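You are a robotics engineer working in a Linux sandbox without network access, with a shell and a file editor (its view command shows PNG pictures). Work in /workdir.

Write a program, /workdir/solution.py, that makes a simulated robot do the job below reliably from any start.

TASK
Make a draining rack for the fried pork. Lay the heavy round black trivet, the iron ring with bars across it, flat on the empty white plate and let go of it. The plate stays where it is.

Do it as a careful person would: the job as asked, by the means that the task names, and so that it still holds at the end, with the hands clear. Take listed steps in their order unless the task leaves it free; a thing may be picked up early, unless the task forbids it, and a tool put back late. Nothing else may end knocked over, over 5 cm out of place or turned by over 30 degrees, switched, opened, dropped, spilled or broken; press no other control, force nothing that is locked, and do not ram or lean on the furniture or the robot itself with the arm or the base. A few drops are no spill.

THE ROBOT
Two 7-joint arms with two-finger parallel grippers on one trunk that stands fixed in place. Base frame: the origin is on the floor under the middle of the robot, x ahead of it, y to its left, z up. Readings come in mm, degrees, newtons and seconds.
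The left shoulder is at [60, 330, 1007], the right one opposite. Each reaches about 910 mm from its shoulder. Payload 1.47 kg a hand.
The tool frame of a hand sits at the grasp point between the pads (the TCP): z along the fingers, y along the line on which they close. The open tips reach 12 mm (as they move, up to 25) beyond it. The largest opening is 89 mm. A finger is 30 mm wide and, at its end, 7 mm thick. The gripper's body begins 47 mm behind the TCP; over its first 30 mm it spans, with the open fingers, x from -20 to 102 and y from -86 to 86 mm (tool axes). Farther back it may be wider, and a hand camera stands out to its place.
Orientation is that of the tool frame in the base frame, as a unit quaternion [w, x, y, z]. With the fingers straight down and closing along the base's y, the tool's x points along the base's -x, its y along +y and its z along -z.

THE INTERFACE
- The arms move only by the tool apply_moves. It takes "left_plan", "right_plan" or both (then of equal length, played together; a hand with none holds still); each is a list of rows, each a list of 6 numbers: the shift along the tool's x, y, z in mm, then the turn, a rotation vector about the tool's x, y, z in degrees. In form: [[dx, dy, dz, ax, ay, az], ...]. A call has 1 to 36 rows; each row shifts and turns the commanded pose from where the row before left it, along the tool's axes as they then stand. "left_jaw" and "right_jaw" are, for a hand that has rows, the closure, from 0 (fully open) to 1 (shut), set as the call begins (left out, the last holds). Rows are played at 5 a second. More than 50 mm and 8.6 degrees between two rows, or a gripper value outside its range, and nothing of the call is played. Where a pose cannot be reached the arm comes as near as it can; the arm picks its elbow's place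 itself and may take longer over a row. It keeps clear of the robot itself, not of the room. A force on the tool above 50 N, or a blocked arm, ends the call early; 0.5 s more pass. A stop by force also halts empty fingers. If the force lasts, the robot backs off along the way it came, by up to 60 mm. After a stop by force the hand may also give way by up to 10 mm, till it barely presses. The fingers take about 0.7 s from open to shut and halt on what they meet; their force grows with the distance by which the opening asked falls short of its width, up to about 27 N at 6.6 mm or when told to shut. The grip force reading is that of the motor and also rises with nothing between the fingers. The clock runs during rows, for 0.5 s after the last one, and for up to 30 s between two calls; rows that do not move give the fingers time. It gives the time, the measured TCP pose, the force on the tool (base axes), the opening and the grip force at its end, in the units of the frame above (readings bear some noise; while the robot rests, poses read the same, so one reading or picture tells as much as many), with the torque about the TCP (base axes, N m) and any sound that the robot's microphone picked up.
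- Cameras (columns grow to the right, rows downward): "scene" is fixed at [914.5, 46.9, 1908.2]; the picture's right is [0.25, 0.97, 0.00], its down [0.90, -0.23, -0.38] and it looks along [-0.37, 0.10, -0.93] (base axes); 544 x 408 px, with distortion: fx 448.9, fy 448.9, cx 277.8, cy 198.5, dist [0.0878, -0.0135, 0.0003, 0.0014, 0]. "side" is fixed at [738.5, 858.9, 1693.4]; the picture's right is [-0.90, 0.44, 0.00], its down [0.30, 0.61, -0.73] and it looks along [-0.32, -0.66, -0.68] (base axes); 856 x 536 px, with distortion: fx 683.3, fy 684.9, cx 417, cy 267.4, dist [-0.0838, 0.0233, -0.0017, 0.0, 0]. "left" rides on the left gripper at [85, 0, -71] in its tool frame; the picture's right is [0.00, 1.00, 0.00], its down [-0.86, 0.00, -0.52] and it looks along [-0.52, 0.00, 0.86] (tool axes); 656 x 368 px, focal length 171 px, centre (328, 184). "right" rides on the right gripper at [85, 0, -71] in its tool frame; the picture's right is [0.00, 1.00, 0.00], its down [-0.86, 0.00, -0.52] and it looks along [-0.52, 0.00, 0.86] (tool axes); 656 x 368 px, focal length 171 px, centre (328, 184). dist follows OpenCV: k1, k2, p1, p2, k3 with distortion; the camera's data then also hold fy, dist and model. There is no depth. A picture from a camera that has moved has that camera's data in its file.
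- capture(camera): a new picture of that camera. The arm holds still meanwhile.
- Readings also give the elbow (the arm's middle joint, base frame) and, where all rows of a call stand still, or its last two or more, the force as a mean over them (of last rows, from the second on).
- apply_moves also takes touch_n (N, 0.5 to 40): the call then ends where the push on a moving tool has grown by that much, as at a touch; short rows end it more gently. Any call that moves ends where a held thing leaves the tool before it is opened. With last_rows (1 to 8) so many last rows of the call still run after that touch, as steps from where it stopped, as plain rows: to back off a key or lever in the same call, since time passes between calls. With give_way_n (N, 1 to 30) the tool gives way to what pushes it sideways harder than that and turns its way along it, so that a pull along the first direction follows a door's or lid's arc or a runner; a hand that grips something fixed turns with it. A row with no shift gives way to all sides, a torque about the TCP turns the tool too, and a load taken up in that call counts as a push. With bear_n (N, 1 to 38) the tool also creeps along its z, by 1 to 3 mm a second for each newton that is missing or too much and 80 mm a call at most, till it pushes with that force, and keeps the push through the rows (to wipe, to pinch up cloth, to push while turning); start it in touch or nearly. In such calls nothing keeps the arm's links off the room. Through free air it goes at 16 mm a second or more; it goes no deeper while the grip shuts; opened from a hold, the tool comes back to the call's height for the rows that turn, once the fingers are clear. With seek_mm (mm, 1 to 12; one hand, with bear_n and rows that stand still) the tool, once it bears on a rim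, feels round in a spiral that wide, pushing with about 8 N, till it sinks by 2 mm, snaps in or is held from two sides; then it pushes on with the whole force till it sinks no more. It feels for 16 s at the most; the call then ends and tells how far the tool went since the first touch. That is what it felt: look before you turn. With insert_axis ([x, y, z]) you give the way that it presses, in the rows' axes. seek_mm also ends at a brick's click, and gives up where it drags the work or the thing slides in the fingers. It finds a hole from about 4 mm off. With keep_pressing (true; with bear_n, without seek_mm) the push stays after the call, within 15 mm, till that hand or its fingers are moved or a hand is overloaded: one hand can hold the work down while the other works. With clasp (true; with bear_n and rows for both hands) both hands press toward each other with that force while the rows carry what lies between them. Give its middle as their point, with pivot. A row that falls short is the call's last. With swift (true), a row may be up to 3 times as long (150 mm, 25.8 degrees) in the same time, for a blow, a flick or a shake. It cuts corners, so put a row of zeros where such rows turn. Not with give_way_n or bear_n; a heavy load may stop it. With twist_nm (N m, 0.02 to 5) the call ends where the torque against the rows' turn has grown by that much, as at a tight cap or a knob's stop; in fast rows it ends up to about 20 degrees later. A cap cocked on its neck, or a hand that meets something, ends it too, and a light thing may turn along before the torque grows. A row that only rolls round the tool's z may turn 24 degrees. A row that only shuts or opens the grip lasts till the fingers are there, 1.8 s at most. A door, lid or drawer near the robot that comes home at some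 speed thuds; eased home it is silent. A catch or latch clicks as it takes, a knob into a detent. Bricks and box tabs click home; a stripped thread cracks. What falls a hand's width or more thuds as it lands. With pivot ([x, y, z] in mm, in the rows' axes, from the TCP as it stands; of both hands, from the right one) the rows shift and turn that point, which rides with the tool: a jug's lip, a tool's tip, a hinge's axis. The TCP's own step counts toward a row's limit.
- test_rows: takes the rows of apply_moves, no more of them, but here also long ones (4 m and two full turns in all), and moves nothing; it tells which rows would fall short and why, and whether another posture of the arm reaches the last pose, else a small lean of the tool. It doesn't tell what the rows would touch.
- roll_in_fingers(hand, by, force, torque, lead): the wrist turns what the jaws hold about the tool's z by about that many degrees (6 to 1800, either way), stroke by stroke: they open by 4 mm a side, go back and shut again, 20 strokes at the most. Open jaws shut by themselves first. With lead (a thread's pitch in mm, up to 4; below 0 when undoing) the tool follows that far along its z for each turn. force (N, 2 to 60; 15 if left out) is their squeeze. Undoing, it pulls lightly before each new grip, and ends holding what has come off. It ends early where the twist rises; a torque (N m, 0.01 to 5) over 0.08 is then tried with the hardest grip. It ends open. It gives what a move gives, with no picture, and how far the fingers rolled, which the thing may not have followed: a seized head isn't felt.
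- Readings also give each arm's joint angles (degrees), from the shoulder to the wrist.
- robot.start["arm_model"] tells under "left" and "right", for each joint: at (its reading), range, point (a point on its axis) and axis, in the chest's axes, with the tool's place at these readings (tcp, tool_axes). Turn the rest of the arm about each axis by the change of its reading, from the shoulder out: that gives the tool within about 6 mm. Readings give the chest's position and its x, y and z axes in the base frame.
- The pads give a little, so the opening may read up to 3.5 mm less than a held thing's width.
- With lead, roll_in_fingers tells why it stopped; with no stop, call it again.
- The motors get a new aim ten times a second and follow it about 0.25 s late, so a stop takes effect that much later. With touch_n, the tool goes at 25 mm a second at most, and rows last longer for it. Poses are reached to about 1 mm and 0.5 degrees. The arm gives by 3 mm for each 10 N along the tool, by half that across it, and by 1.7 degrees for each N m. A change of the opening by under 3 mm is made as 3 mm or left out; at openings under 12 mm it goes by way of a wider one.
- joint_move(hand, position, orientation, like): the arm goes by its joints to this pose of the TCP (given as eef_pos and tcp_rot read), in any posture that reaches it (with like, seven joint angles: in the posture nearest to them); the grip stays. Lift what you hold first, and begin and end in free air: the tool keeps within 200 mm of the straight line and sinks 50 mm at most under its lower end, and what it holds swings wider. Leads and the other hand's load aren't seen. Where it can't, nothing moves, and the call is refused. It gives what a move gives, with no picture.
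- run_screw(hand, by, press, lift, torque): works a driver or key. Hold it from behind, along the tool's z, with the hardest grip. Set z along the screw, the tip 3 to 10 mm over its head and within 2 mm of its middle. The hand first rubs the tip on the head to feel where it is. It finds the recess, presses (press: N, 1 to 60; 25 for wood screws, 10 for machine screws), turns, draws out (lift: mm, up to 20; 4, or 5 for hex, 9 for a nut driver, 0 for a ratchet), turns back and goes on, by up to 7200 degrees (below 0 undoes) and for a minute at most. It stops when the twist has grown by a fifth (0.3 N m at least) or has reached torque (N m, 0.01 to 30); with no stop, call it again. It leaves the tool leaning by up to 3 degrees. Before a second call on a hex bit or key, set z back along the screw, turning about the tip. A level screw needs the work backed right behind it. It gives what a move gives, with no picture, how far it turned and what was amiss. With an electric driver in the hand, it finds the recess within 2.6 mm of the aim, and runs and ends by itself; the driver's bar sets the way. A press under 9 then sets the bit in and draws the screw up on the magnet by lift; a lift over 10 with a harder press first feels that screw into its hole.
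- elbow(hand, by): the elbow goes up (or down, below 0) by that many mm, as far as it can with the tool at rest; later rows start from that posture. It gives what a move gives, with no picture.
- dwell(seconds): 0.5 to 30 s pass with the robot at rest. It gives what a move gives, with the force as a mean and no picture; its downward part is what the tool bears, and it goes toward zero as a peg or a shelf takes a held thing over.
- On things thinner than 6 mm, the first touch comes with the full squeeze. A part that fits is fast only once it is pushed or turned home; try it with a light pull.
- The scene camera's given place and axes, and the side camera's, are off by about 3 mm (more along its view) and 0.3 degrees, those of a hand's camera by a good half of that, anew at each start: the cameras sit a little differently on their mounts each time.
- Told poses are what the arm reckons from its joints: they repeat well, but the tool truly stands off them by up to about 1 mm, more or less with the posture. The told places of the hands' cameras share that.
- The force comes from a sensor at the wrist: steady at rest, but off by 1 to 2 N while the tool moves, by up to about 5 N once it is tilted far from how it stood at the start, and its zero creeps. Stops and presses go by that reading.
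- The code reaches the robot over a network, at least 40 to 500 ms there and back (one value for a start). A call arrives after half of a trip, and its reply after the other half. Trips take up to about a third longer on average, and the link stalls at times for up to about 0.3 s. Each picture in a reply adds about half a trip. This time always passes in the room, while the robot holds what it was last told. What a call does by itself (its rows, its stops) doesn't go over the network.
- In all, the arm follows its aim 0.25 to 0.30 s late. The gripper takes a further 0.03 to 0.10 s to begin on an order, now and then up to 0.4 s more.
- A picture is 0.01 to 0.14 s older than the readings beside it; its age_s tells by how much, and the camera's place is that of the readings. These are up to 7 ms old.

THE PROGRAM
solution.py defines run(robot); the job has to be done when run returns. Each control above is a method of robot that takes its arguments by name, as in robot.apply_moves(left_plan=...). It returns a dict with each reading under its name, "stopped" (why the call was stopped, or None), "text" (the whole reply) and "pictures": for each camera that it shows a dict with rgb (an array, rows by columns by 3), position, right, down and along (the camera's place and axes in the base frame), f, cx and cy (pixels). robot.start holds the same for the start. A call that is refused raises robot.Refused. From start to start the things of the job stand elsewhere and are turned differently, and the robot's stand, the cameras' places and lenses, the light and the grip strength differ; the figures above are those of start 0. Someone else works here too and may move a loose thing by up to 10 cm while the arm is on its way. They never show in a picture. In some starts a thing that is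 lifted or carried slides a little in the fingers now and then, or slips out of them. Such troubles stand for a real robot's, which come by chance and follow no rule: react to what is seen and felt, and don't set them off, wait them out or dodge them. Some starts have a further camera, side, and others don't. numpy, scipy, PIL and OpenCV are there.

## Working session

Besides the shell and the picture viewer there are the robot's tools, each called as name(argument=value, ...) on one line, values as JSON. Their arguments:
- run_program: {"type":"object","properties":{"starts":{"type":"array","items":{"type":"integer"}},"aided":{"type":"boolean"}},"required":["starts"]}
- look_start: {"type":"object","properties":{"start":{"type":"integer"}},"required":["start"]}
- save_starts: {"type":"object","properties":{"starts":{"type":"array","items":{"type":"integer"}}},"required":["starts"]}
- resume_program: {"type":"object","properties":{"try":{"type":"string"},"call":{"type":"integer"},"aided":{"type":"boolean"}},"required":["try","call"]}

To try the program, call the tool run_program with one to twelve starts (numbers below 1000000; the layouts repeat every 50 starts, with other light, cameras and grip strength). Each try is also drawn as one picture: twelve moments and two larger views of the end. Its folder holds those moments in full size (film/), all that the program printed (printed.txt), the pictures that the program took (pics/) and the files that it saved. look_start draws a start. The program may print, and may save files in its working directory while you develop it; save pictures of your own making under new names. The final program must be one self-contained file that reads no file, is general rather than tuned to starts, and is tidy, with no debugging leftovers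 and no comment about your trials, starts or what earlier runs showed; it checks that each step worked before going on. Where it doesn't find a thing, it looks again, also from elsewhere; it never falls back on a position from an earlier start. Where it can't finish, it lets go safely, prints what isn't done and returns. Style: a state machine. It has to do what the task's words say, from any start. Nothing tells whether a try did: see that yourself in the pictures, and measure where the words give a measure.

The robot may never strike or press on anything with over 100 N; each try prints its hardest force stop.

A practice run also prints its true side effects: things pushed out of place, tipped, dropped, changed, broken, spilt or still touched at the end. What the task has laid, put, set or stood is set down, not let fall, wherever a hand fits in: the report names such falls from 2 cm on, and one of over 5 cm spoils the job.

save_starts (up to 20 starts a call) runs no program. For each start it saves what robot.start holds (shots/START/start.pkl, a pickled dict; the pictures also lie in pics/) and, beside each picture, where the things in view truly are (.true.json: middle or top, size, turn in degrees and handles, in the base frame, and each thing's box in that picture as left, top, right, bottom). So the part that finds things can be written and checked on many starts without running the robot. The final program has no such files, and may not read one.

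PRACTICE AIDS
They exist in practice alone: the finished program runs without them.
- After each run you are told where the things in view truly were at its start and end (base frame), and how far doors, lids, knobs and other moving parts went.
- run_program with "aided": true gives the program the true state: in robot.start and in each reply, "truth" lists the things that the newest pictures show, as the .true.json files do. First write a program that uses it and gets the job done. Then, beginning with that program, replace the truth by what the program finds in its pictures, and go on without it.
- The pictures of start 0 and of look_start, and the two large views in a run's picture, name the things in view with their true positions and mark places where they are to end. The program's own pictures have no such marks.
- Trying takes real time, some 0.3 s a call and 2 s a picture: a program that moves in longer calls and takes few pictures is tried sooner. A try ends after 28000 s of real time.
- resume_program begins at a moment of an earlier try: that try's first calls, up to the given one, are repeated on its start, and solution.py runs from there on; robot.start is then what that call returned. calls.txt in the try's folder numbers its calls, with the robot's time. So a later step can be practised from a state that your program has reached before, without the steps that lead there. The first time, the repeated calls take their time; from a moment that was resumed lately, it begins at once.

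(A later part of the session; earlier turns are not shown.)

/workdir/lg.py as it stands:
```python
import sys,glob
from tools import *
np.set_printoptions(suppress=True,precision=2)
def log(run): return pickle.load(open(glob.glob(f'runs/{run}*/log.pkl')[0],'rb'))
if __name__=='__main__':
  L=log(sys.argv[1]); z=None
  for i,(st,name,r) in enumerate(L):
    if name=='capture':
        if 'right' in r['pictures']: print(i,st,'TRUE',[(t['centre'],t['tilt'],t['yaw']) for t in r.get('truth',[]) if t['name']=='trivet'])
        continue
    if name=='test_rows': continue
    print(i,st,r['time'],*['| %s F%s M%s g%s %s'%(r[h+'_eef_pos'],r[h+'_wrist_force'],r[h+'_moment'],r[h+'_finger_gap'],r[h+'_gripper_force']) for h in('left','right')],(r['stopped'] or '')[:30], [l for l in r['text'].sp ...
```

```bash
cd /workdir && grep -E '^yaw|stopped' runs/013_start14/printed.txt | cut -c1-200; python3 lg.py 013_start14 | sed -n '1,50p' | cut -c1-220
```

```text
yaw -40.0 rel 19 s1 0.9 sq -0.5 w 146.5 Fdir 202.7 tilt 0 0 z 859.0 859.0 dyaw 11.0
yaw -37.0 rel 10 s1 7.7 sq 8.5 w 158.3 Fdir 3.4 tilt 17 14 z 884.0 887.0 dyaw 4.0
yaw -34.0 rel 11 s1 6.7 sq 8.2 w 159.1 Fdir 6.7 tilt 16 17 z 883.0 885.0 dyaw 3.0
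yaw -31.0 rel 13 s1 7.3 sq 7.0 w 159.4 Fdir 6.4 tilt 17 17 z 884.0 884.0 dyaw 4.0
yaw -28.0 rel 13 s1 7.1 sq 7.2 w 159.3 Fdir 4.3 tilt 17 17 z 885.0 885.0 dyaw 3.0
yaw -25.0 rel 14 s1 7.9 sq 7.8 w 159.6 Fdir 6.4 tilt 17 18 z 886.0 885.0 dyaw 4.0
yaw -22.0 rel 14 s1 7.6 sq 7.8 w 159.7 Fdir 6.2 tilt 17 17 z 885.0 885.0 dyaw 4.0
yaw -19.0 rel 14 s1 8.2 sq 8.2 w 159.5 Fdir 4.3 tilt 16 17 z 886.0 885.0 dyaw 4.0
yaw -16.0 rel 15 s1 7.0 sq 7.1 w 159.9 Fdir 7.3 tilt 17 17 z 885.0 885.0 dyaw 4.0
yaw -13.0 rel 15 s1 7.3 sq 6.5 w 160.2 Fdir 6.2 tilt 17 17 z 886.0 885.0 dyaw 4.0
yaw -10.0 rel 15 s1 7.4 sq 7.3 w 160.4 Fdir 4.1 tilt 17 17 z 886.0 885.0 dyaw 4.0
yaw -7.0 rel 15 s1 7.7 sq 7.0 w 159.8 Fdir 3.2 tilt 16 16 z 887.0 886.0 dyaw 4.0
yaw -4.0 rel 15 s1 7.6 sq 6.9 w 160.4 Fdir 7.4 tilt 16 16 z 886.0 886.0 dyaw 4.0
yaw -1.0 rel 15 s1 7.2 sq 6.9 w 160.1 Fdir 7.9 tilt 17 16 z 885.0 886.0 dyaw 5.0
yaw 2.0 rel 14 s1 7.3 sq 7.0 w 159.9 Fdir 4.2 tilt 18 17 z 886.0 886.0 dyaw 4.0
yaw 5.0 rel 14 s1 0.3 sq -0.1 w 164.3 Fdir -0.1 tilt 10 0 z 874.0 859.0 dyaw 1.0
yaw 8.0 rel 15 s1 2.4 sq 0.7 w 164.6 Fdir 12.9 tilt 0 0 z 859.0 859.0 dyaw 1.0
yaw 11.0 rel 17 s1 0.7 sq 0.6 w 193.3 Fdir 101.9 tilt 0 0 z 859.0 859.0 dyaw 5.0
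yaw 14.0 rel 15 s1 6.6 sq 1.9 w 203.6 Fdir 59.0 tilt 0 0 z 859.0 859.0 dyaw 3.0
yaw 17.0 rel 14 s1 7.1 sq 3.8 w 204.1 Fdir 25.6 tilt 0 0 z 859.0 859.0 dyaw 4.0
   #203 apply  | z870.1 d[-22.9  24.3 -18.6] F[-1.1 -2.5 -0.9] g43.9/0 | z875.7 d[-32.9  -8.5 -13. ] F[ 2.  -6.2 -9.2] g43.2/0 stopped in row 7 (right hand): the held thing left the tool; 
yaw 20.0 rel 9 s1 4.3 sq -0.6 w 184.9 Fdir -135.4 tilt 0 0 z 859.0 859.0 dyaw 11.0
yaw 23.0 rel 89 s1 3.6 sq 0.5 w 177.7 Fdir -60.0 tilt 0 0 z 859.0 859.0 dyaw 8.0
0 start 0.0 | [447.3, 671.1, 1025.8] F[0.0, 0.0, 0.0] M[0.0, 0.0, 0.0] g88.7 0.0 | [356.3, -162.4, 1103.1] F[0.0, 0.0, 0.0] M[0.0, 0.0, 0.0] g88.7 0.1  []
1 survey 4.1 | [614.1, 269.0, 1007.6] F[0.1, -0.7, -0.1] M[0.14, 0.04, -0.03] g88.7 0.1 | [356.3, -162.4, 1103.1] F[-0.2, 0.1, -0.2] M[-0.03, -0.04, 0.0] g88.7 0.1  []
2 survey 8.9 | [614.9, 269.3, 1007.7] F[0.3, -0.4, -0.3] M[0.08, 0.07, -0.03] g88.7 0.1 | [543.8, 120.1, 1007.3] F[-1.3, 2.8, 0.1] M[-0.35, -0.15, -0.22] g88.7 0.0  []
3 survey 10.5 | [614.9, 269.4, 1007.7] F[0.2, -0.4, -0.3] M[0.09, 0.06, -0.03] g42.5 0.0 | [543.8, 120.1, 1007.5] F[-1.3, 2.8, 0.1] M[-0.35, -0.16, -0.22] g42.2 0.0  []
4 survey 14.4 | [663.9, 262.7, 891.3] F[0.0, -0.1, 4.2] M[0.22, 0.01, -0.09] g43.5 0.0 | [544.7, 122.0, 889.6] F[-1.5, 2.4, 0.0] M[-0.29, -0.19, -0.22] g42.2 0.1  []
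5 survey 17.0 | [654.1, 252.0, 890.5] F[2.2, 1.6, 3.5] M[0.21, 0.03, -0.03] g43.9 0.6 | [555.5, 133.7, 889.6] F[-1.4, 2.5, 0.0] M[-0.3, -0.18, -0.22] g42.2 0.0  []
6 survey 18.4 | [651.4, 248.3, 889.3] F[0.9, -0.3, 2.4] M[0.13, 0.05, -0.04] g43.5 0.1 | [557.2, 136.1, 889.4] F[-1.5, 2.5, 0.0] M[-0.29, -0.2, -0.23] g42.2 0.1  []
7 survey 21.0 | [650.6, 248.0, 916.9] F[0.5, -0.9, -0.3] M[0.14, 0.09, -0.08] g42.5 0.1 | [557.1, 135.7, 917.3] F[-1.0, 2.7, -0.2] M[-0.31, -0.15, -0.2] g42.2 0.1  []
8 survey 23.1 | [650.8, 198.0, 916.6] F[0.4, -0.9, -0.2] M[0.15, 0.08, -0.07] g42.5 0.1 | [556.5, 85.8, 917.3] F[-1.4, 2.6, 0.1] M[-0.32, -0.18, -0.23] g42.2 0.1  []
9 survey 25.1 | [651.4, 248.0, 916.8] F[0.6, -1.0, -0.2] M[0.17, 0.09, -0.09] g42.5 0.1 | [557.2, 135.7, 917.0] F[-1.4, 2.5, -0.1] M[-0.3, -0.19, -0.22] g42.2 0.0  []
10 survey 27.1 | [651.0, 197.9, 916.8] F[0.6, -0.6, 0.0] M[0.13, 0.08, -0.06] g42.5 0.1 | [556.6, 86.3, 917.1] F[-1.2, 2.6, -0.1] M[-0.32, -0.16, -0.21] g42.2 0.1  []
11 survey 29.1 | [651.5, 247.8, 916.6] F[0.7, -0.7, -0.2] M[0.14, 0.11, -0.08] g42.5 0.1 | [557.0, 136.2, 917.5] F[-1.5, 2.6, 0.0] M[-0.31, -0.19, -0.24] g42.2 0.1  []
12 survey 31.8 | [651.9, 248.7, 890.1] F[2.3, -0.5, 2.5] M[0.14, 0.06, -0.08] g43.9 0.2 | [557.1, 135.7, 889.0] F[-1.4, 2.6, 0.1] M[-0.32, -0.17, -0.22] g42.2 0.1  []
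13 survey 35.0 | [663.9, 262.8, 888.5] F[0.0, -0.7, 1.7] M[0.17, -0.04, -0.05] g42.5 0.1 | [544.2, 121.4, 889.0] F[-1.2, 2.9, 0.4] M[-0.37, -0.13, -0.23] g42.2 0.2  []
14 survey 36.5 | [682.7, 248.6, 888.0] F[-0.1, -0.6, 1.8] M[0.21, -0.05, -0.04] g42.5 0.0 | [576.1, 98.8, 888.8] F[-1.5, 3.2, 0.1] M[-0.39, -0.17, -0.25] g42.2 0.0  []
15 survey 39.3 | [673.6, 241.2, 887.9] F[4.5, 4.9, -1.2] M[0.32, -0.03, -0.02] g43.9 3.5 | [586.0, 107.2, 886.1] F[-6.1, -3.8, -1.2] M[-0.45, -0.04, -0.24] g43.5 4.3  []
16 survey 40.7 | [673.4, 241.6, 888.0] F[7.4, 7.6, -1.2] M[0.47, -0.13, 0.02] g44.5 6.3 | [587.4, 108.2, 885.5] F[-8.2, -6.8, -1.1] M[-0.53, -0.02, -0.26] g44.5 5.5  []
17 survey 43.3 | [672.6, 241.4, 914.5] F[6.4, 8.1, -2.8] M[0.35, 0.03, 0.07] g44.5 5.3 | [587.9, 108.1, 912.4] F[-7.2, -6.1, -2.5] M[-0.49, -0.04, -0.37] g43.9 5.2  []
18 survey 45.4 | [671.1, 191.6, 914.8] F[5.6, 7.7, -2.4] M[0.35, -0.04, 0.09] g44.5 5.4 | [587.3, 58.4, 913.3] F[-6.4, -5.6, -2.3] M[-0.46, -0.02, -0.34] g43.9 5.3  []
19 survey 48.0 | [671.6, 240.9, 914.1] F[5.4, 7.4, -4.1] M[0.39, 0.03, 0.02] g44.5 5.4 | [588.5, 107.8, 914.2] F[-6.3, -5.7, -1.5] M[-0.38, -0.07, -0.38] g40.1 6.6  []
20 survey 50.5 | [669.9, 189.9, 913.5] F[4.3, 6.1, -3.8] M[0.32, 0.02, 0.03] g43.9 4.6 | [586.9, 59.3, 915.0] F[-5.1, -3.9, -1.7] M[-0.34, -0.08, -0.38] g41.5 5.5  []
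21 survey 52.5 | [671.4, 239.5, 913.3] F[4.6, 6.6, -4.2] M[0.37, 0.01, 0.03] g44.5 4.9 | [588.0, 108.9, 914.4] F[-5.9, -4.8, -1.5] M[-0.35, -0.12, -0.37] g41.1 5.5  []
22 survey 55.2 | [671.0, 239.7, 886.8] F[4.6, 5.3, -2.9] M[0.36, -0.02, -0.03] g43.9 4.4 | [588.8, 109.3, 886.3] F[-5.3, -3.6, -1.3] M[-0.44, -0.09, -0.3] g40.8 4.0  []
23 survey 58.4 | [682.0, 249.1, 887.8] F[0.0, -1.0, 0.5] M[0.17, 0.01, -0.07] g42.5 0.1 | [576.2, 97.9, 888.8] F[-1.3, 2.7, 0.1] M[-0.33, -0.16, -0.22] g43.5 0.1  []
24 survey 59.7 | [676.6, 248.0, 887.2] F[0.5, -0.8, -0.2] M[0.14, 0.08, -0.07] g42.5 0.0 | [580.9, 93.8, 888.8] F[-1.1, 2.8, 0.0] M[-0.34, -0.15, -0.22] g43.5 0.1  []
25 survey 62.3 | [670.6, 240.4, 888.2] F[4.1, 4.4, 0.1] M[0.29, -0.04, -0.01] g43.5 3.6 | [588.8, 102.2, 885.2] F[-4.0, -3.0, -1.4] M[-0.45, -0.04, -0.26] g42.5 3.3  []
26 survey 63.7 | [670.2, 240.7, 888.2] F[5.5, 7.4, 0.3] M[0.4, -0.09, 0.02] g44.5 4.5 | [589.8, 103.0, 885.2] F[-8.0, -7.1, 0.2] M[-0.57, 0.03, -0.27] g43.2 5.8  []
27 survey 66.3 | [668.9, 240.7, 914.2] F[5.0, 7.7, -2.7] M[0.38, -0.03, 0.07] g44.5 5.1 | [590.4, 102.9, 912.0] F[-5.6, -5.6, -2.7] M[-0.46, -0.02, -0.32] g43.2 4.7  []
28 survey 68.5 | [667.5, 189.5, 913.7] F[4.3, 6.8, -2.5] M[0.37, -0.07, 0.08] g44.5 4.7 | [589.9, 53.6, 913.1] F[-5.2, -4.5, -2.1] M[-0.46, -0.05, -0.32] g42.8 4.7  []
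29 survey 70.5 | [668.5, 239.5, 913.2] F[4.3, 6.4, -3.4] M[0.36, -0.03, 0.05] g44.5 4.3 | [591.0, 104.2, 912.7] F[-5.3, -4.6, -1.7] M[-0.35, -0.08, -0.33] g43.2 4.6  []
30 survey 72.5 | [667.2, 189.3, 913.2] F[4.0, 6.5, -3.3] M[0.35, -0.04, 0.07] g43.9 4.5 | [589.8, 54.0, 913.0] F[-5.2, -4.3, -1.8] M[-0.37, -0.07, -0.34] g42.8 4.5  []
31 survey 74.5 | [668.2, 239.2, 912.9] F[4.1, 6.2, -3.4] M[0.37, -0.03, 0.05] g43.9 4.8 | [590.5, 104.0, 913.0] F[-5.4, -4.6, -1.8] M[-0.34, -0.1, -0.36] g43.2 5.3  []
32 survey 77.2 | [668.7, 238.8, 887.1] F[4.0, 5.7, -0.4] M[0.33, -0.04, 0.02] g43.9 3.9 | [590.4, 105.0, 885.5] F[-4.6, -3.6, -1.9] M[-0.4, -0.1, -0.26] g42.8 3.7  []
33 survey 80.1 | [677.8, 248.5, 887.8] F[0.0, -0.7, -0.2] M[0.12, 0.03, -0.03] g42.5 0.0 | [580.4, 92.2, 888.8] F[-1.2, 2.6, 0.0] M[-0.31, -0.16, -0.21] g41.1 0.0  []
34 survey 81.5 | [674.6, 248.4, 887.7] F[0.4, -0.6, -0.3] M[0.1, 0.07, -0.05] g42.5 0.0 | [585.6, 88.7, 888.4] F[-1.2, 2.5, 0.1] M[-0.31, -0.16, -0.2] g41.1 0.0  []
35 survey 84.1 | [667.6, 240.7, 887.9] F[4.1, 5.1, -1.2] M[0.29, 0.01, 0.01] g43.9 3.6 | [593.5, 97.8, 886.0] F[-5.0, -3.6, -1.2] M[-0.49, -0.07, -0.33] g42.8 3.8  []
36 survey 85.5 | [667.3, 240.7, 887.9] F[5.4, 7.3, -0.3] M[0.36, -0.04, 0.03] g43.9 4.2 | [594.4, 98.5, 885.2] F[-7.3, -6.7, -0.1] M[-0.53, -0.03, -0.35] g43.2 5.2  []
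37 survey 88.1 | [665.8, 239.4, 913.3] F[3.1, 6.0, -3.6] M[0.29, -0.04, 0.07] g43.9 4.3 | [595.2, 100.1, 913.4] F[-4.6, -4.1, -1.9] M[-0.37, -0.1, -0.32] g42.8 4.4  []
38 survey 90.2 | [665.2, 189.7, 913.1] F[3.6, 6.0, -3.7] M[0.27, 0.04, 0.05] g43.9 3.3 | [594.8, 50.7, 913.8] F[-4.7, -4.0, -1.7] M[-0.34, -0.11, -0.31] g42.8 3.9  []
39 survey 92.2 | [665.4, 238.8, 912.9] F[2.7, 5.4, -3.8] M[0.29, -0.01, 0.06] g43.9 3.7 | [595.0, 100.1, 913.9] F[-4.0, -3.8, -2.0] M[-0.28, -0.09, -0.32] g42.8 4.8  []
40 survey 94.2 | [664.8, 189.1, 913.0] F[3.0, 5.7, -3.7] M[0.31, 0.0, 0.06] g43.9 4.2 | [594.9, 49.9, 914.2] F[-4.8, -4.0, -1.9] M[-0.27, -0.15, -0.35] g42.8 4.5  []
41 survey 96.2 | [665.8, 238.6, 913.1] F[3.0, 5.5, -4.0] M[0.32, 0.0, 0.05] g43.9 4.6 | [596.1, 99.7, 913.3] F[-4.4, -3.9, -1.8] M[-0.28, -0.1, -0.31] g43.2 4.7  []
42 survey 98.9 | [666.6, 238.8, 888.6] F[2.5, 5.6, 1.8] M[0.28, -0.09, 0.07] g43.5 2.5 | [595.5, 100.5, 885.3] F[-4.0, -2.9, -1.5] M[-0.41, -0.12, -0.29] g42.5 3.5  []
43 survey 101.9 | [674.5, 249.5, 887.2] F[0.0, -0.3, -0.1] M[0.07, 0.02, -0.01] g42.5 0.1 | [585.2, 87.6, 888.1] F[-1.4, 2.6, 0.3] M[-0.33, -0.16, -0.21] g41.1 0.1  []
44 survey 103.2 | [671.9, 248.7, 887.1] F[0.0, -0.4, -0.3] M[0.09, 0.02, -0.01] g42.5 0.0 | [592.1, 84.4, 888.5] F[-1.3, 2.6, 0.2] M[-0.34, -0.16, -0.21] g41.1 0.1  []
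45 survey 106.0 | [666.0, 240.6, 887.8] F[3.5, 5.3, -0.6] M[0.32, -0.06, 0.04] g43.5 3.7 | [599.8, 94.0, 885.3] F[-4.7, -4.1, -1.1] M[-0.46, -0.11, -0.31] g42.8 3.8  []
46 survey 107.4 | [665.5, 240.8, 887.8] F[4.9, 8.3, -1.0] M[0.43, -0.1, 0.08] g44.5 4.9 | [601.4, 94.5, 885.2] F[-6.4, -7.0, -0.2] M[-0.52, -0.07, -0.35] g43.2 4.9  []
47 survey 110.0 | [663.9, 239.5, 913.7] F[3.4, 6.9, -3.6] M[0.31, 0.0, 0.06] g43.9 4.5 | [602.1, 96.0, 913.6] F[-4.7, -5.0, -1.6] M[-0.38, -0.15, -0.34] g42.8 4.9  []
48 survey 112.0 | [662.8, 188.9, 913.2] F[3.2, 6.0, -3.9] M[0.33, 0.02, 0.05] g43.9 4.1 | [600.6, 46.3, 914.3] F[-4.3, -4.0, -1.6] M[-0.32, -0.11, -0.31] g42.8 4.3  []
49 survey 114.1 | [663.9, 238.2, 913.2] F[2.8, 6.9, -3.8] M[0.32, -0.04, 0.09] g43.9 4.5 | [601.8, 95.9, 914.0] F[-4.6, -4.8, -1.6] M[-0.3, -0.14, -0.36] g43.2 4.6  []
```

View /workdir/runs/013_start14/film.png

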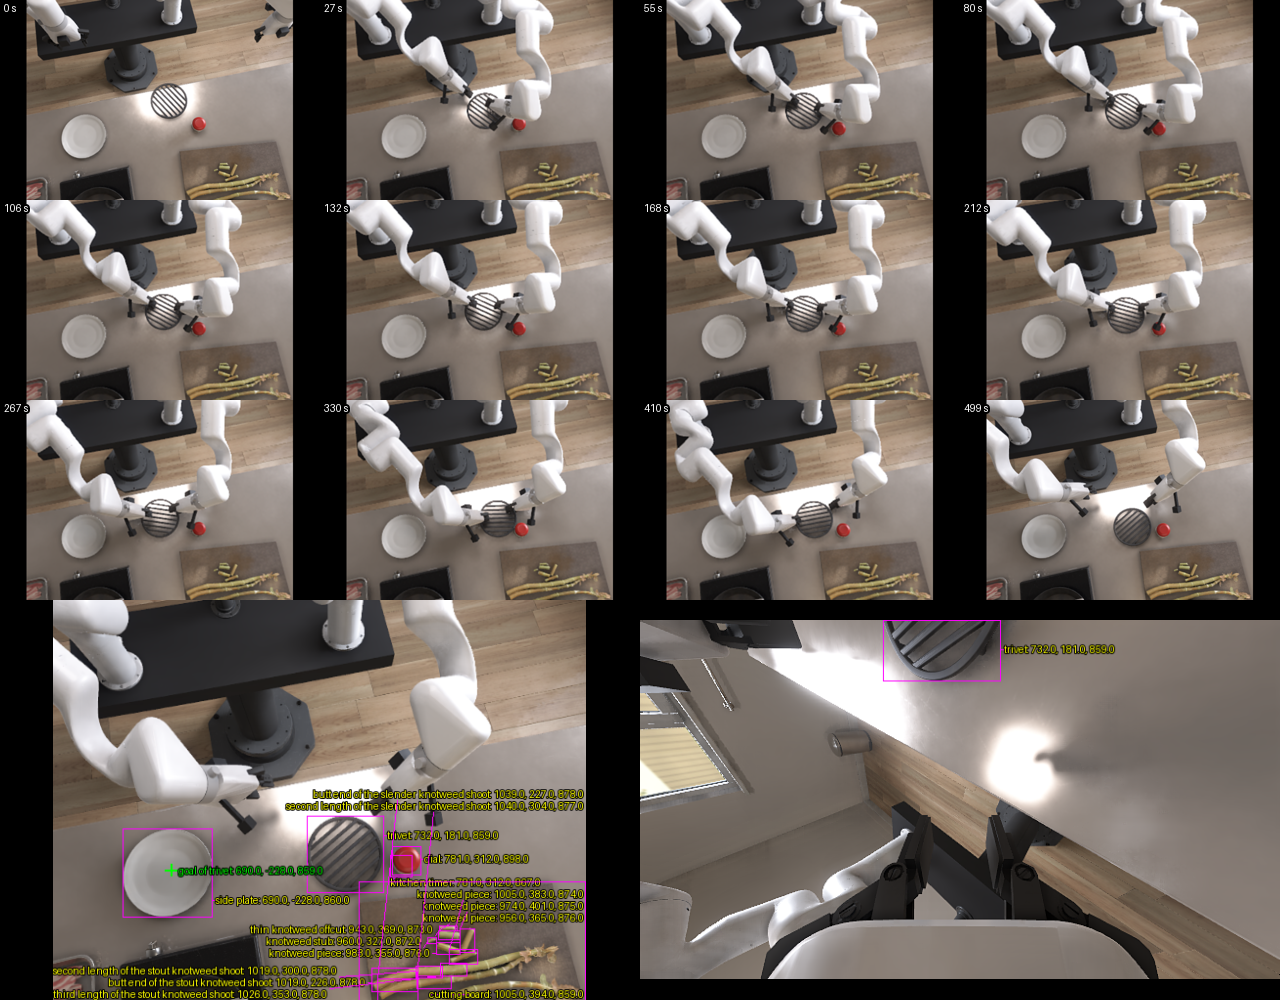

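```bash
cd /workdir && ls && cat main.py
```

```text
a.png
dbg.py
lg.py
lib0.py
main.py
mk.sh
pics
reach0.py
reach1.py
runs
sheet1.png
sheet2.png
shots
solution.py
start0
t_plan.py
t_px.py
tools.py
tr.png
vis0.py
vis1.py
x1.py
x2.py
"""Lay the trivet flat on the white plate.

The trivet is too wide for one gripper, so both hands cradle it: each leans outward, its lower
finger is a ramp under the ring and its upper finger a cap just above it.
Lengths are in mm, forces in N, angles in degrees.
"""
from collections import namedtuple

import cv2
import numpy as np
from scipy.spatial.transform import Rotation

SIDE = {"left": 1, "right": -1}
HANDS = tuple(SIDE)
AHEAD, LEFT, UP = np.eye(3)

# A round edge: the radius and height of its centre line, the radius of its rounding, and
# whether the thing is darker (1) or brighter (-1) than what lies round it.
Rim = namedtuple("Rim", "radius height rounding polarity")
TRIVET = Rim(86.0, 14.0, 4.0, 1)
PLATE = Rim(97.5, 18.3, 1.7, -1)
COUNTER_HEIGHT = 850.0
SEAT_HEIGHT = 16.0
TIMER_RADIUS, TIMER_HEIGHT = 32.0, 63.0

STAND_OFF = 12.0
SQUEEZE = 9.0
HOVER_HEIGHT = 120.0
LOW_CARRY, HIGH_CARRY = 36.0, 82.0
ARM_POSTURE = [0, 30, 0, 70, 0, 90, 0]


def unit(v):
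    return v / np.linalg.norm(v, axis=-1, keepdims=True)


def turn(yaw):
    return Rotation.from_euler("z", yaw, degrees=True).as_matrix()


def apart(a, b):
    """The level distance between places."""
    return np.linalg.norm((np.asarray(a) - b)[..., :2], axis=-1)


# ---------------------------------------------------------------- seeing

class View:
    """One picture with its camera."""

    def __init__(self, name, picture):
        self.picture = picture
        self.place = np.array(picture["position"], float)
        self.axes = np.array([picture[k] for k in ("right", "down", "along")], float)
        self.brightness = np.log(picture["rgb"].astype("f4").mean(2) + 15)
        self.error = 2.0 if name in HANDS else 6.0

    def project(self, points):
        """Pixel columns and rows of the points, and which of them are in the picture."""
        pic = self.picture
        local = (points - self.place) @ self.axes.T
        depth = np.maximum(local[..., 2], 1e-3)
        x, y = local[..., 0] / depth, local[..., 1] / depth
        seen = depth > 20
        if pic.get("dist") is not None:
            k1, k2, p1, p2, k3 = pic["dist"]
            r2 = np.minimum(x * x + y * y, 9)
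            gain = 1 + r2 * (k1 + r2 * (k2 + r2 * k3))
            seen &= gain > 0.6
            x, y = (x * gain + 2 * p1 * x * y + p2 * (r2 + 2 * x * x),
                    y * gain + p1 * (r2 + 2 * y * y) + 2 * p2 * x * y)
        u, v = pic["cx"] - 0.5 + pic["f"] * x, pic["cy"] - 0.5 + pic.get("fy", pic["f"]) * y
        rows, columns = self.brightness.shape
        seen &= (u > 1) & (v > 1) & (u < columns - 2) & (v < rows - 2)
        return np.where(seen, u, 0).astype("f4"), np.where(seen, v, 0).astype("f4"), seen

    def sample(self, image, points):
        u, v, seen = self.project(points)
        return cv2.remap(image, u, v, cv2.INTER_LINEAR), seen


CELL = 3.0
GRID = np.stack(np.meshgrid(np.arange(380, 1080, CELL), np.arange(-750, 750, CELL), [0.0],
                            indexing="ij"), -1)[:, :, 0]
KERNEL_X, KERNEL_Y = np.mgrid[-40:41, -40:41] * CELL
KERNEL_R = np.hypot(KERNEL_X, KERNEL_Y) + 1e-6


def correlate(image, kernel):
    return cv2.filter2D(image.astype("f4"), -1, kernel.astype("f4"),
                        borderType=cv2.BORDER_CONSTANT)


def ring_map(view, rim, base):
    """For each place of the grid, how much of the rim's outline the view shows round it."""
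    flat, seen = view.sample(view.brightness, GRID + UP * (base + rim.height))
    gx, gy = np.gradient(cv2.GaussianBlur(flat, (0, 0), 1.0))
    weight = cv2.erode(seen.astype("u1"), np.ones((7, 7), "u1")) / (np.hypot(gx, gy) + 0.02)
    ring = np.exp(-0.5 * ((KERNEL_R - rim.radius - 1.2 * rim.rounding) / 2) ** 2)
    ring /= ring.sum() * KERNEL_R
    score = correlate(gx * weight, ring * KERNEL_X) + correlate(gy * weight, ring * KERNEL_Y)
    return np.maximum(rim.polarity * score, 0)


def find_timer(views, base):
    """The foot of the kitchen timer, known by its round red top, or None."""
    inside, around = KERNEL_R < 28, (KERNEL_R > 40) & (KERNEL_R < 58)
    score = 0
    for view in views:
        flat, seen = view.sample(view.picture["rgb"], GRID + UP * (base + TIMER_HEIGHT - 7))
        r, g, b = flat.astype("f4").transpose(2, 0, 1)
        red = np.clip((r - g - 1.5 * np.abs(g - b)) / (r + 20) / 0.3, 0, 1) * seen
        score += np.maximum(correlate(red, inside / inside.sum() - around / around.sum()), 0)
    if score.max() < 0.85:
        return None
    return GRID[np.unravel_index(score.argmax(), score.shape)] + UP * base


BEARINGS = np.linspace(0, 2 * np.pi, 120, endpoint=False)
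OUTWARD = np.stack([np.cos(BEARINGS), np.sin(BEARINGS), 0 * BEARINGS], 1)
OFFSETS = np.arange(-20, 20.1, 0.5)


def rim_edges(view, rim, foot, cover):
    """The edge strength at each bearing and radial offset from the rim's expected outline,
    and the pixels per mm there. What a trivet standing at cover hides counts as no edge."""
    line = foot + UP * rim.height + rim.radius * OUTWARD
    tangent = np.cross(UP, OUTWARD)
    across = unit(np.cross(tangent, line - view.place))
    across *= np.sign((across * OUTWARD).sum(1))[:, None]
    points = (line + rim.rounding * across)[:, None] + OFFSETS[:, None] * OUTWARD[:, None]
    profile, seen = view.sample(view.brightness, points)
    depth = np.maximum((line - view.place) @ view.axes[2], 20)
    scale = np.maximum(view.picture["f"] / depth * (across * OUTWARD).sum(1), 0.02)
    if cover is not None:
        sight = points - view.place
        share = (cover[2] + TRIVET.height - view.place[2]) / sight[..., 2]
        seen &= apart(view.place + share[..., None] * sight, cover) > TRIVET.radius + 8
    seen = cv2.erode(seen.astype("u1"), np.ones((1, 7), "u1"))
    slope = np.gradient(cv2.GaussianBlur(profile, (7, 1), 1.3), OFFSETS, axis=1)
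    return np.maximum(rim.polarity * slope / scale[:, None], 0) * seen, scale


def fit_rim(view, rim, foot, cover=None):
    """The rim's place near foot as one view shows it: (place, covariance, share of it seen)."""
    steps = np.arange(-14, 14.1)
    shifts = np.stack(np.meshgrid(steps, steps, [0.0]), -1).reshape(-1, 3)
    edges, scale = rim_edges(view, rim, foot, cover)
    cells = np.searchsorted(OFFSETS, shifts @ OUTWARD.T - 0.25).clip(0, len(OFFSETS) - 1)
    votes = (edges / (edges + 0.12))[np.arange(len(OUTWARD)), cells].sum(1)
    foot = foot + shifts[votes.argmax()]
    for _ in range(3):
        edges, scale = rim_edges(view, rim, foot, cover)
        spread = np.hypot(0.7 / scale, 1.0)
        best = (edges * np.exp(-0.5 * (OFFSETS / (2 * spread[:, None])) ** 2)).argmax(1)
        miss, strength = OFFSETS[best], edges[np.arange(len(best)), best]
        found = (strength > 0.03) * np.exp(-0.5 * (miss / (1.5 * spread)) ** 2)
        weighted = OUTWARD[:, :2].T * found / spread ** 2
        covariance = np.linalg.inv(weighted @ OUTWARD[:, :2] + 1e-3 * np.eye(2))
        foot = foot + np.append(covariance @ weighted @ miss, 0)
    return foot, 8 * covariance + view.error ** 2 * np.eye(2), found.mean()


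def measure(views, rim, foot, cover=None, height_error=1.5):
    """The rim's place near foot from all views that show enough of it, or None."""
    normal, pull, shown = np.diag([0, 0, height_error ** -2]), np.zeros(3), 0
    for view in views:
        place, covariance, share = fit_rim(view, rim, foot, cover)
        if share < 0.3:
            continue
        sight = place + UP * rim.height - view.place
        model = np.column_stack([np.eye(2), -sight[:2] / sight[2]])
        weighted = model.T @ np.linalg.inv(covariance)
        normal, pull = normal + weighted @ model, pull + weighted @ (place - foot)[:2]
        shown += share
    return foot + np.linalg.solve(normal, pull) if shown > 0.6 else None


def find_rim(views, rim, base, near=None, within=160.0, **options):
    """The point under the middle of a round thing that stands at height base, or None."""
    score = sum(ring_map(view, rim, base) ** 2 for view in views)
    if near is not None:
        score = score * (apart(GRID, near) < within)
    if score.max() < (0.6 if near is None else 0.3):
        return None
    foot = GRID[np.unravel_index(score.argmax(), score.shape)] + UP * base
    return measure(views, rim, foot, **options)


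# ---------------------------------------------------------------- planning

class Stance:
    """How one hand cradles a trivet that stands at the origin.

    The hand leans away from the ring by lean, and its fingers point ahead by rake."""

    TIP, TIP_THICKNESS, HALF_WIDTH = 24.0, 7.0, 15.0
    FLOOR_GAP, CAP_GAP = 2.0, 4.5

    def __init__(self, hand, lean, rake):
        self.hand, self.lean, self.rake = hand, lean, rake
        sin, cos = np.sin(np.radians(lean)), np.cos(np.radians(lean))
        rake_sin, rake_cos = np.sin(np.radians(rake)), np.cos(np.radians(rake))
        self.inward = -SIDE[hand] * LEFT
        pad_normal, down_pad = self.inward * cos + UP * sin, self.inward * sin - UP * cos
        x, z = AHEAD * rake_cos - down_pad * rake_sin, down_pad * rake_cos + AHEAD * rake_sin
        self.axes = np.stack([x, np.cross(z, x), z], 1)

        tip_height = self.FLOOR_GAP + self.TIP_THICKNESS * sin
        self.gap = (TRIVET.height + TRIVET.rounding + self.CAP_GAP - tip_height) / sin
        contact = UP * TRIVET.height - self.inward * TRIVET.radius - pad_normal * TRIVET.rounding
        undercut = (contact[2] - tip_height) / cos
        behind = min(self.HALF_WIDTH, 0.4 * undercut / (rake_sin + 1e-6)) * rake_cos
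        corner = contact + undercut * down_pad - behind * AHEAD
        self.tcp = corner + self.HALF_WIDTH * x - self.TIP * z + pad_normal * self.gap / 2
        self.outline = self.tcp + self.hand_outline() @ self.axes.T
        self.cost = (rake / 10) ** 2 + ((lean - 36) / 12) ** 2

    def hand_outline(self):
        """Points on the fingers, knuckles, body and camera, in the tool's frame."""
        half = self.gap / 2
        slices = [((-15, 15), half + 7, 24), ((-15, 15), half + 13, 6), ((-16, 16), half + 20, -15),
                  ((-20, 20), half + 42, -47), ((-38, 38), 55, -85), ((-45, 45), 45, -150),
                  ((65, 102), 25, -47), ((65, 102), 25, -80)]
        return np.array([(x, y, z) for (x0, x1), width, z in slices
                         for x in (x0, (x0 + x1) / 2, x1) for y in (-width, 0, width)], float)

    def pose(self, foot, yaw, out=0.0):
        return foot + turn(yaw) @ (self.tcp - out * self.inward), turn(yaw) @ self.axes

    def points(self, foot, yaw, out=0.0):
        return foot + (self.outline - out * self.inward) @ turn(yaw).T

    def spare_reach(self, foot, yaw):
        """The reach that is left while the hand squeezes a trivet at foot."""
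        return spare_reach(self.hand, *self.pose(foot, yaw, -SQUEEZE))


def shoulder(hand):
    return np.array([60.0, 330.0 * SIDE[hand], 1007.0])


def spare_reach(hand, place, axes):
    """How much farther the arm could stretch, from the lengths of its links."""
    to_shoulder = shoulder(hand) - (place - 246.8 * axes[:, 2])
    along = to_shoulder @ axes[:, 2]
    across = np.sqrt(max(to_shoulder @ to_shoulder - along ** 2, 0))
    return 649.0 - np.hypot(along, across - 76.0)


def clearance(points, foot, radius, height):
    """The least distance of the points from an upright cylinder."""
    if foot is None:
        return np.inf
    return np.maximum(apart(points, foot) - radius, points[:, 2] - foot[2] - height).min()


def back_clearance(points, foot):
    """The least distance from the back of the counter, where the hob and the board stand."""
    return np.maximum(foot[0] + 145 - points[:, 0], points[:, 2] - foot[2] - 60).min()


def shortfall(value, wanted, least):
    """A cost that is 0 down to wanted, grows below it and forbids values under least."""
    return np.inf if value < least else 6 * (max(wanted - value, 0) / (wanted - least)) ** 2


STANCES = {hand: [Stance(hand, lean, rake) for lean in range(25, 56, 5) for rake in range(0, 41, 5)]
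           for hand in HANDS}
YAWS = np.arange(-45, 46, 5)
Hold = namedtuple("Hold", "stances pick_yaw place_yaw cost")


def pick_cost(stance, yaw, trivet, plate, timer):
    cost = shortfall(stance.spare_reach(trivet + UP * LOW_CARRY, yaw), 22, 4)
    if cost == np.inf:
        return cost
    points = np.vstack([stance.points(trivet, yaw, out) for out in (0, STAND_OFF)])
    return (cost + shortfall(clearance(points, timer, TIMER_RADIUS, TIMER_HEIGHT), 18, 6)
            + shortfall(clearance(points, plate, 100, 20), 8, 2)
            + shortfall(back_clearance(points, trivet), 10, 0))


def place_cost(stance, yaw, plate, timer):
    cost = shortfall(stance.spare_reach(plate + UP * LOW_CARRY, yaw), 22, 4)
    if cost == np.inf:
        return cost
    seat = plate + UP * SEAT_HEIGHT
    points = np.vstack([stance.points(seat, yaw, out) for out in (0, 20)])
    return (cost + shortfall(clearance(points, timer, TIMER_RADIUS, TIMER_HEIGHT), 18, 6)
            + shortfall(back_clearance(points, seat), 10, 0))


def plan_hold(trivet, plate, timer):
    """The best stances and headings for taking the trivet and setting it down, or None."""
    total = ((YAWS[:, None] - YAWS) / 25.0) ** 2
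    choice = {}
    for hand, stances in STANCES.items():
        own = np.array([s.cost for s in stances])
        pick = np.array([[pick_cost(s, y, trivet, plate, timer) for y in YAWS] for s in stances])
        place = np.array([[place_cost(s, y, plate, timer) for y in YAWS] for s in stances])
        cost = own[:, None, None] + pick[:, :, None] + place[:, None, :]
        choice[hand] = cost.argmin(0)
        total = total + cost.min(0)
    i, j = np.unravel_index(total.argmin(), total.shape)
    if total[i, j] == np.inf:
        return None
    return Hold({h: STANCES[h][choice[h][i, j]] for h in HANDS}, YAWS[i], YAWS[j], total[i, j])


def hover_pose(hand, place, axes):
    """The pose, drawn back toward the shoulder until the arm reaches it with ease."""
    back = unit((shoulder(hand) - place) * [1, 1, 0])
    for _ in range(40):
        if spare_reach(hand, place, axes) > 25:
            break
        place = place + 5 * back
    return place, axes


def plan_route(stances, start, start_yaw, goal, goal_yaw, timer):
    """The places and headings of the carried trivet: low and round the timer, else over it."""
    count = int(max(apart(start, goal) / 12, abs(goal_yaw - start_yaw) / 1.5)) + 1
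    shares = np.arange(1, count + 1) / count
    yaws = start_yaw + shares * (goal_yaw - start_yaw)
    straight = start + shares[:, None] * (goal - start)
    if timer is None:
        return list(zip(straight, yaws))
    berth = min(90 + TIMER_RADIUS + 25, apart(start, timer), apart(goal, timer))
    room = berth ** 2 - (straight[:, 1] - timer[1]) ** 2
    near = apart(straight, timer) < berth - 0.1
    low = straight.copy()
    low[near, 0] = timer[0] - np.sqrt(room[near])
    hands = np.vstack([s.points(foot, yaw) for s in stances.values() for foot, yaw in zip(low, yaws)])
    if (np.abs(low - straight).max() < 90
            and clearance(hands, timer, TIMER_RADIUS, TIMER_HEIGHT) > 8):
        return list(zip(low, yaws))
    rise = UP * (HIGH_CARRY - LOW_CARRY)
    return [(start + rise, start_yaw), *zip(straight + rise, yaws), (goal, goal_yaw)]


# ---------------------------------------------------------------- moving

class Arms:
    """Both arms, moved by poses and shifts in the base frame."""

    def __init__(self, robot):
        self.robot = robot
        self.reading = robot.start
        self.aim = {hand: self.pose(hand) for hand in HANDS}
        self.tare()

    def pose(self, hand):
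        w, x, y, z = self.reading[hand + "_tcp_rot"]
        return np.array(self.reading[hand + "_eef_pos"], float), Rotation.from_quat([x, y, z, w]).as_matrix()

    def tare(self):
        self.zero = {hand: self.raw_force(hand) for hand in HANDS}

    def raw_force(self, hand):
        return np.array(self.reading.get(hand + "_mean force", self.reading[hand + "_wrist_force"]))

    def force(self, hand):
        return self.raw_force(hand) - self.zero[hand]

    def swing(self, hand, place, axes):
        """Go to a pose through free air by the joints. Tells whether the arm went."""
        x, y, z, w = Rotation.from_matrix(axes).as_quat().tolist()
        try:
            self.reading = self.robot.joint_move(hand=hand, position=place.tolist(),
                                                 orientation=[w, x, y, z], like=ARM_POSTURE)
        except self.robot.Refused:
            return False
        arrived = not self.reading["stopped"] and np.linalg.norm(self.pose(hand)[0] - place) < 5
        self.aim[hand] = (place, axes) if arrived else self.pose(hand)
        return arrived

    def follow(self, waypoints, step, **options):
        """Take the hands together through waypoints, each {hand: (place, axes)}, by rows of at
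        most step. Tells whether they got through without a stop."""
        rows = {hand: [] for hand in waypoints[0]}
        for waypoint in waypoints:
            turns = {h: Rotation.from_matrix(self.aim[h][1].T @ waypoint[h][1]).as_rotvec(degrees=True)
                     for h in rows}
            count = int(max(max(np.linalg.norm(waypoint[h][0] - self.aim[h][0]) / step,
                                np.linalg.norm(turns[h]) / 6) for h in rows)) + 1
            for hand in rows:
                place, axes = self.aim[hand]
                for _ in range(count):
                    shift = axes.T @ (waypoint[hand][0] - place) / count
                    rows[hand].append(shift.tolist() + (turns[hand] / count).tolist())
                    axes = axes @ Rotation.from_rotvec(turns[hand] / count, degrees=True).as_matrix()
                self.aim[hand] = waypoint[hand]
        for first in range(0, len(rows[hand]), 34):
            plans = {h + "_plan": rows[h][first:first + 34] + [[0] * 6] * 2 for h in rows}
            self.reading = self.robot.apply_moves(**plans, **options)
            if self.reading["stopped"]:
                self.aim.update({h: self.pose(h) for h in rows})
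                return False
        return True

    def shift(self, shifts, step, **options):
        return self.follow([{h: (self.aim[h][0] + shift, self.aim[h][1]) for h, shift in shifts.items()}],
                           step, **options)

    def shift_both(self, shift, step, **options):
        return self.shift({hand: shift for hand in HANDS}, step, **options)

    def set_gaps(self, gaps):
        jaws = {h + "_jaw": float(np.clip(1 - (gap + 0.5) / 88.8, 0, 1)) for h, gap in gaps.items()}
        self.shift({hand: np.zeros(3) for hand in gaps}, 1, **jaws)


# ---------------------------------------------------------------- the job

class Job:
    """The state machine. Each state is a method that returns the next one, or None at the end."""

    MAX_ATTEMPTS = 8

    def __init__(self, robot):
        self.robot = robot
        self.arms = Arms(robot)
        self.cameras = list(robot.start["pictures"])
        self.counter = COUNTER_HEIGHT
        self.trivet = self.plate = self.timer = self.hold = self.yaw = None
        self.attempts = 0

    def run(self):
        state = self.survey
        while state is not None:
            state = state()

    # Helpers.

    def look(self, cameras=None):
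        return [View(name, self.robot.capture(camera=name)["pictures"][name])
                for name in cameras or self.cameras]

    def poses(self, foot, yaw, out=0.0):
        return {hand: stance.pose(foot, yaw, out) for hand, stance in self.hold.stances.items()}

    def inward(self, hand):
        return turn(self.yaw) @ self.hold.stances[hand].inward

    def squeeze(self):
        return np.mean([-self.arms.force(hand) @ self.inward(hand) for hand in HANDS])

    def load(self, hand):
        return -self.arms.force(hand)[2]

    def is_held(self):
        return sum(map(self.load, HANDS)) > 3.8 and self.squeeze() > 3

    def close_in(self, distance):
        return self.arms.shift({hand: distance * self.inward(hand) for hand in HANDS}, 2)

    def firm_up(self, travel):
        """Bring the squeeze near its aim, closing in by travel at most."""
        for _ in range(12):
            missing = SQUEEZE - self.squeeze()
            if abs(missing) < 1.5 or travel <= 0:
                break
            distance = np.clip(missing, -3, min(3, travel))
            self.close_in(distance)
            travel -= distance
        return self.squeeze() > SQUEEZE / 2

    def rise(self):
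        """Take both hands up into free air."""
        poses = {}
        for hand in HANDS:
            place, axes = self.arms.aim[hand]
            height = max(place[2], self.counter + HOVER_HEIGHT + 35)
            poses[hand] = hover_pose(hand, np.append(place[:2], height), axes)
        self.arms.follow([poses], 20)

    def give_up(self, reason):
        print("Not done: " + reason)
        self.rise()

    # States.

    def survey(self):
        self.attempts += 1
        if self.attempts > self.MAX_ATTEMPTS:
            return self.give_up("the trivet could not be brought onto the plate.")
        views = self.look()
        self.trivet = find_rim(views, TRIVET, self.counter)
        self.plate = find_rim(views, PLATE, self.counter)
        self.timer = find_timer(views, self.counter)
        if self.trivet is None or self.plate is None:
            return self.give_up("not found")
        self.trivet[2] = self.plate[2] = self.counter
        return self.approach

    def approach(self):
        self.hold = plan_hold(self.trivet, self.plate, self.timer)
        if self.hold is None:
            return self.give_up("no hold")
        self.yaw = self.hold.pick_yaw
        poses = self.poses(self.trivet + UP * HOVER_HEIGHT, self.yaw, STAND_OFF)
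        waiting = list(HANDS)
        for hand in HANDS * 2:
            if hand in waiting and self.arms.swing(hand, *hover_pose(hand, *poses[hand])):
                waiting.remove(hand)
        if waiting:
            return self.give_up("no way")
        self.arms.set_gaps({hand: stance.gap for hand, stance in self.hold.stances.items()})
        return self.descend

    def sight_trivet(self, tolerance):
        """Look at the trivet again. Tells whether it is still within tolerance of its place."""
        seen = measure(self.look(HANDS), TRIVET, self.trivet)
        if seen is None or apart(seen, self.trivet) > tolerance:
            return False
        self.trivet[:2] = seen[:2]
        return True

    def descend(self):
        if not self.sight_trivet(12):
            return self.survey
        above = [self.poses(self.trivet + UP * height, self.yaw, STAND_OFF) for height in (36, 10)]
        if not self.arms.follow(above, 5, touch_n=3):
            return self.back_off
        for hand, stance in self.hold.stances.items():
            touched = not self.arms.shift({hand: -22 * UP}, 2.5, touch_n=2)
            height = self.arms.pose(hand)[0][2] + 3 - stance.tcp[2]
            self.arms.shift({hand: 3 * UP}, 3)
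            if not touched or height > self.counter + 7:
                return self.back_off
        return self.clasp

    def clasp(self):
        before = self.trivet.copy()
        if not self.sight_trivet(7):
            return self.back_off
        self.arms.shift_both(self.trivet - before, 3)
        self.arms.tare()
        if not self.close_in(STAND_OFF + 2) or not self.firm_up(20):
            return self.release
        return self.lift

    def lift(self):
        for height in (12, LOW_CARRY - 12):
            self.arms.shift_both(UP * height, 4)
            self.trivet[2] += height
            if not self.is_held() or not self.firm_up(5):
                return self.set_down
        return self.carry

    def move_trivet(self, route):
        """Carry the trivet along the route, feeling for it on the way."""
        for first in range(0, len(route), 9):
            part = route[first:first + 9]
            waypoints = [{hand: (foot + turn(yaw - self.yaw) @ (place - self.trivet),
                                 turn(yaw - self.yaw) @ axes)
                          for hand, (place, axes) in self.arms.aim.items()} for foot, yaw in part]
            moved = self.arms.follow(waypoints, 15)
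            self.trivet, self.yaw = part[-1][0].copy(), part[-1][1]
            if not (moved and self.is_held() and self.firm_up(5)):
                return False
        return True

    def carry(self):
        route = plan_route(self.hold.stances, self.trivet, self.yaw,
                           self.plate + UP * LOW_CARRY, self.hold.place_yaw, self.timer)
        return self.align if self.move_trivet(route) else self.set_down

    def align(self):
        views = self.look(HANDS)
        held = measure(views, TRIVET, self.trivet, height_error=5)
        if held is not None:
            self.trivet[:2] = held[:2]
        plate = measure(views, PLATE, self.plate, cover=self.trivet)
        if plate is None:
            return self.set_down
        self.plate[:2] = plate[:2]
        self.move_trivet([(self.plate + UP * LOW_CARRY, self.yaw)])
        return self.set_down

    def set_down(self):
        self.arms.shift_both(-UP * (LOW_CARRY - SEAT_HEIGHT - 8), 3)
        for _ in range(16):
            loaded = [hand for hand in HANDS if self.load(hand) > 0.3]
            if not loaded:
                break
            self.arms.shift({hand: -1.5 * UP for hand in loaded}, 2)
        return self.release

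    def release(self):
        self.close_in(-max(self.squeeze() - 2, 0))
        self.arms.shift({hand: 18 * (0.58 * UP - self.inward(hand)) for hand in HANDS}, 2)
        self.rise()
        return self.verify

    def back_off(self):
        self.rise()
        return self.survey

    def verify(self):
        self.look()


def run(robot):
    Job(robot).run()
```

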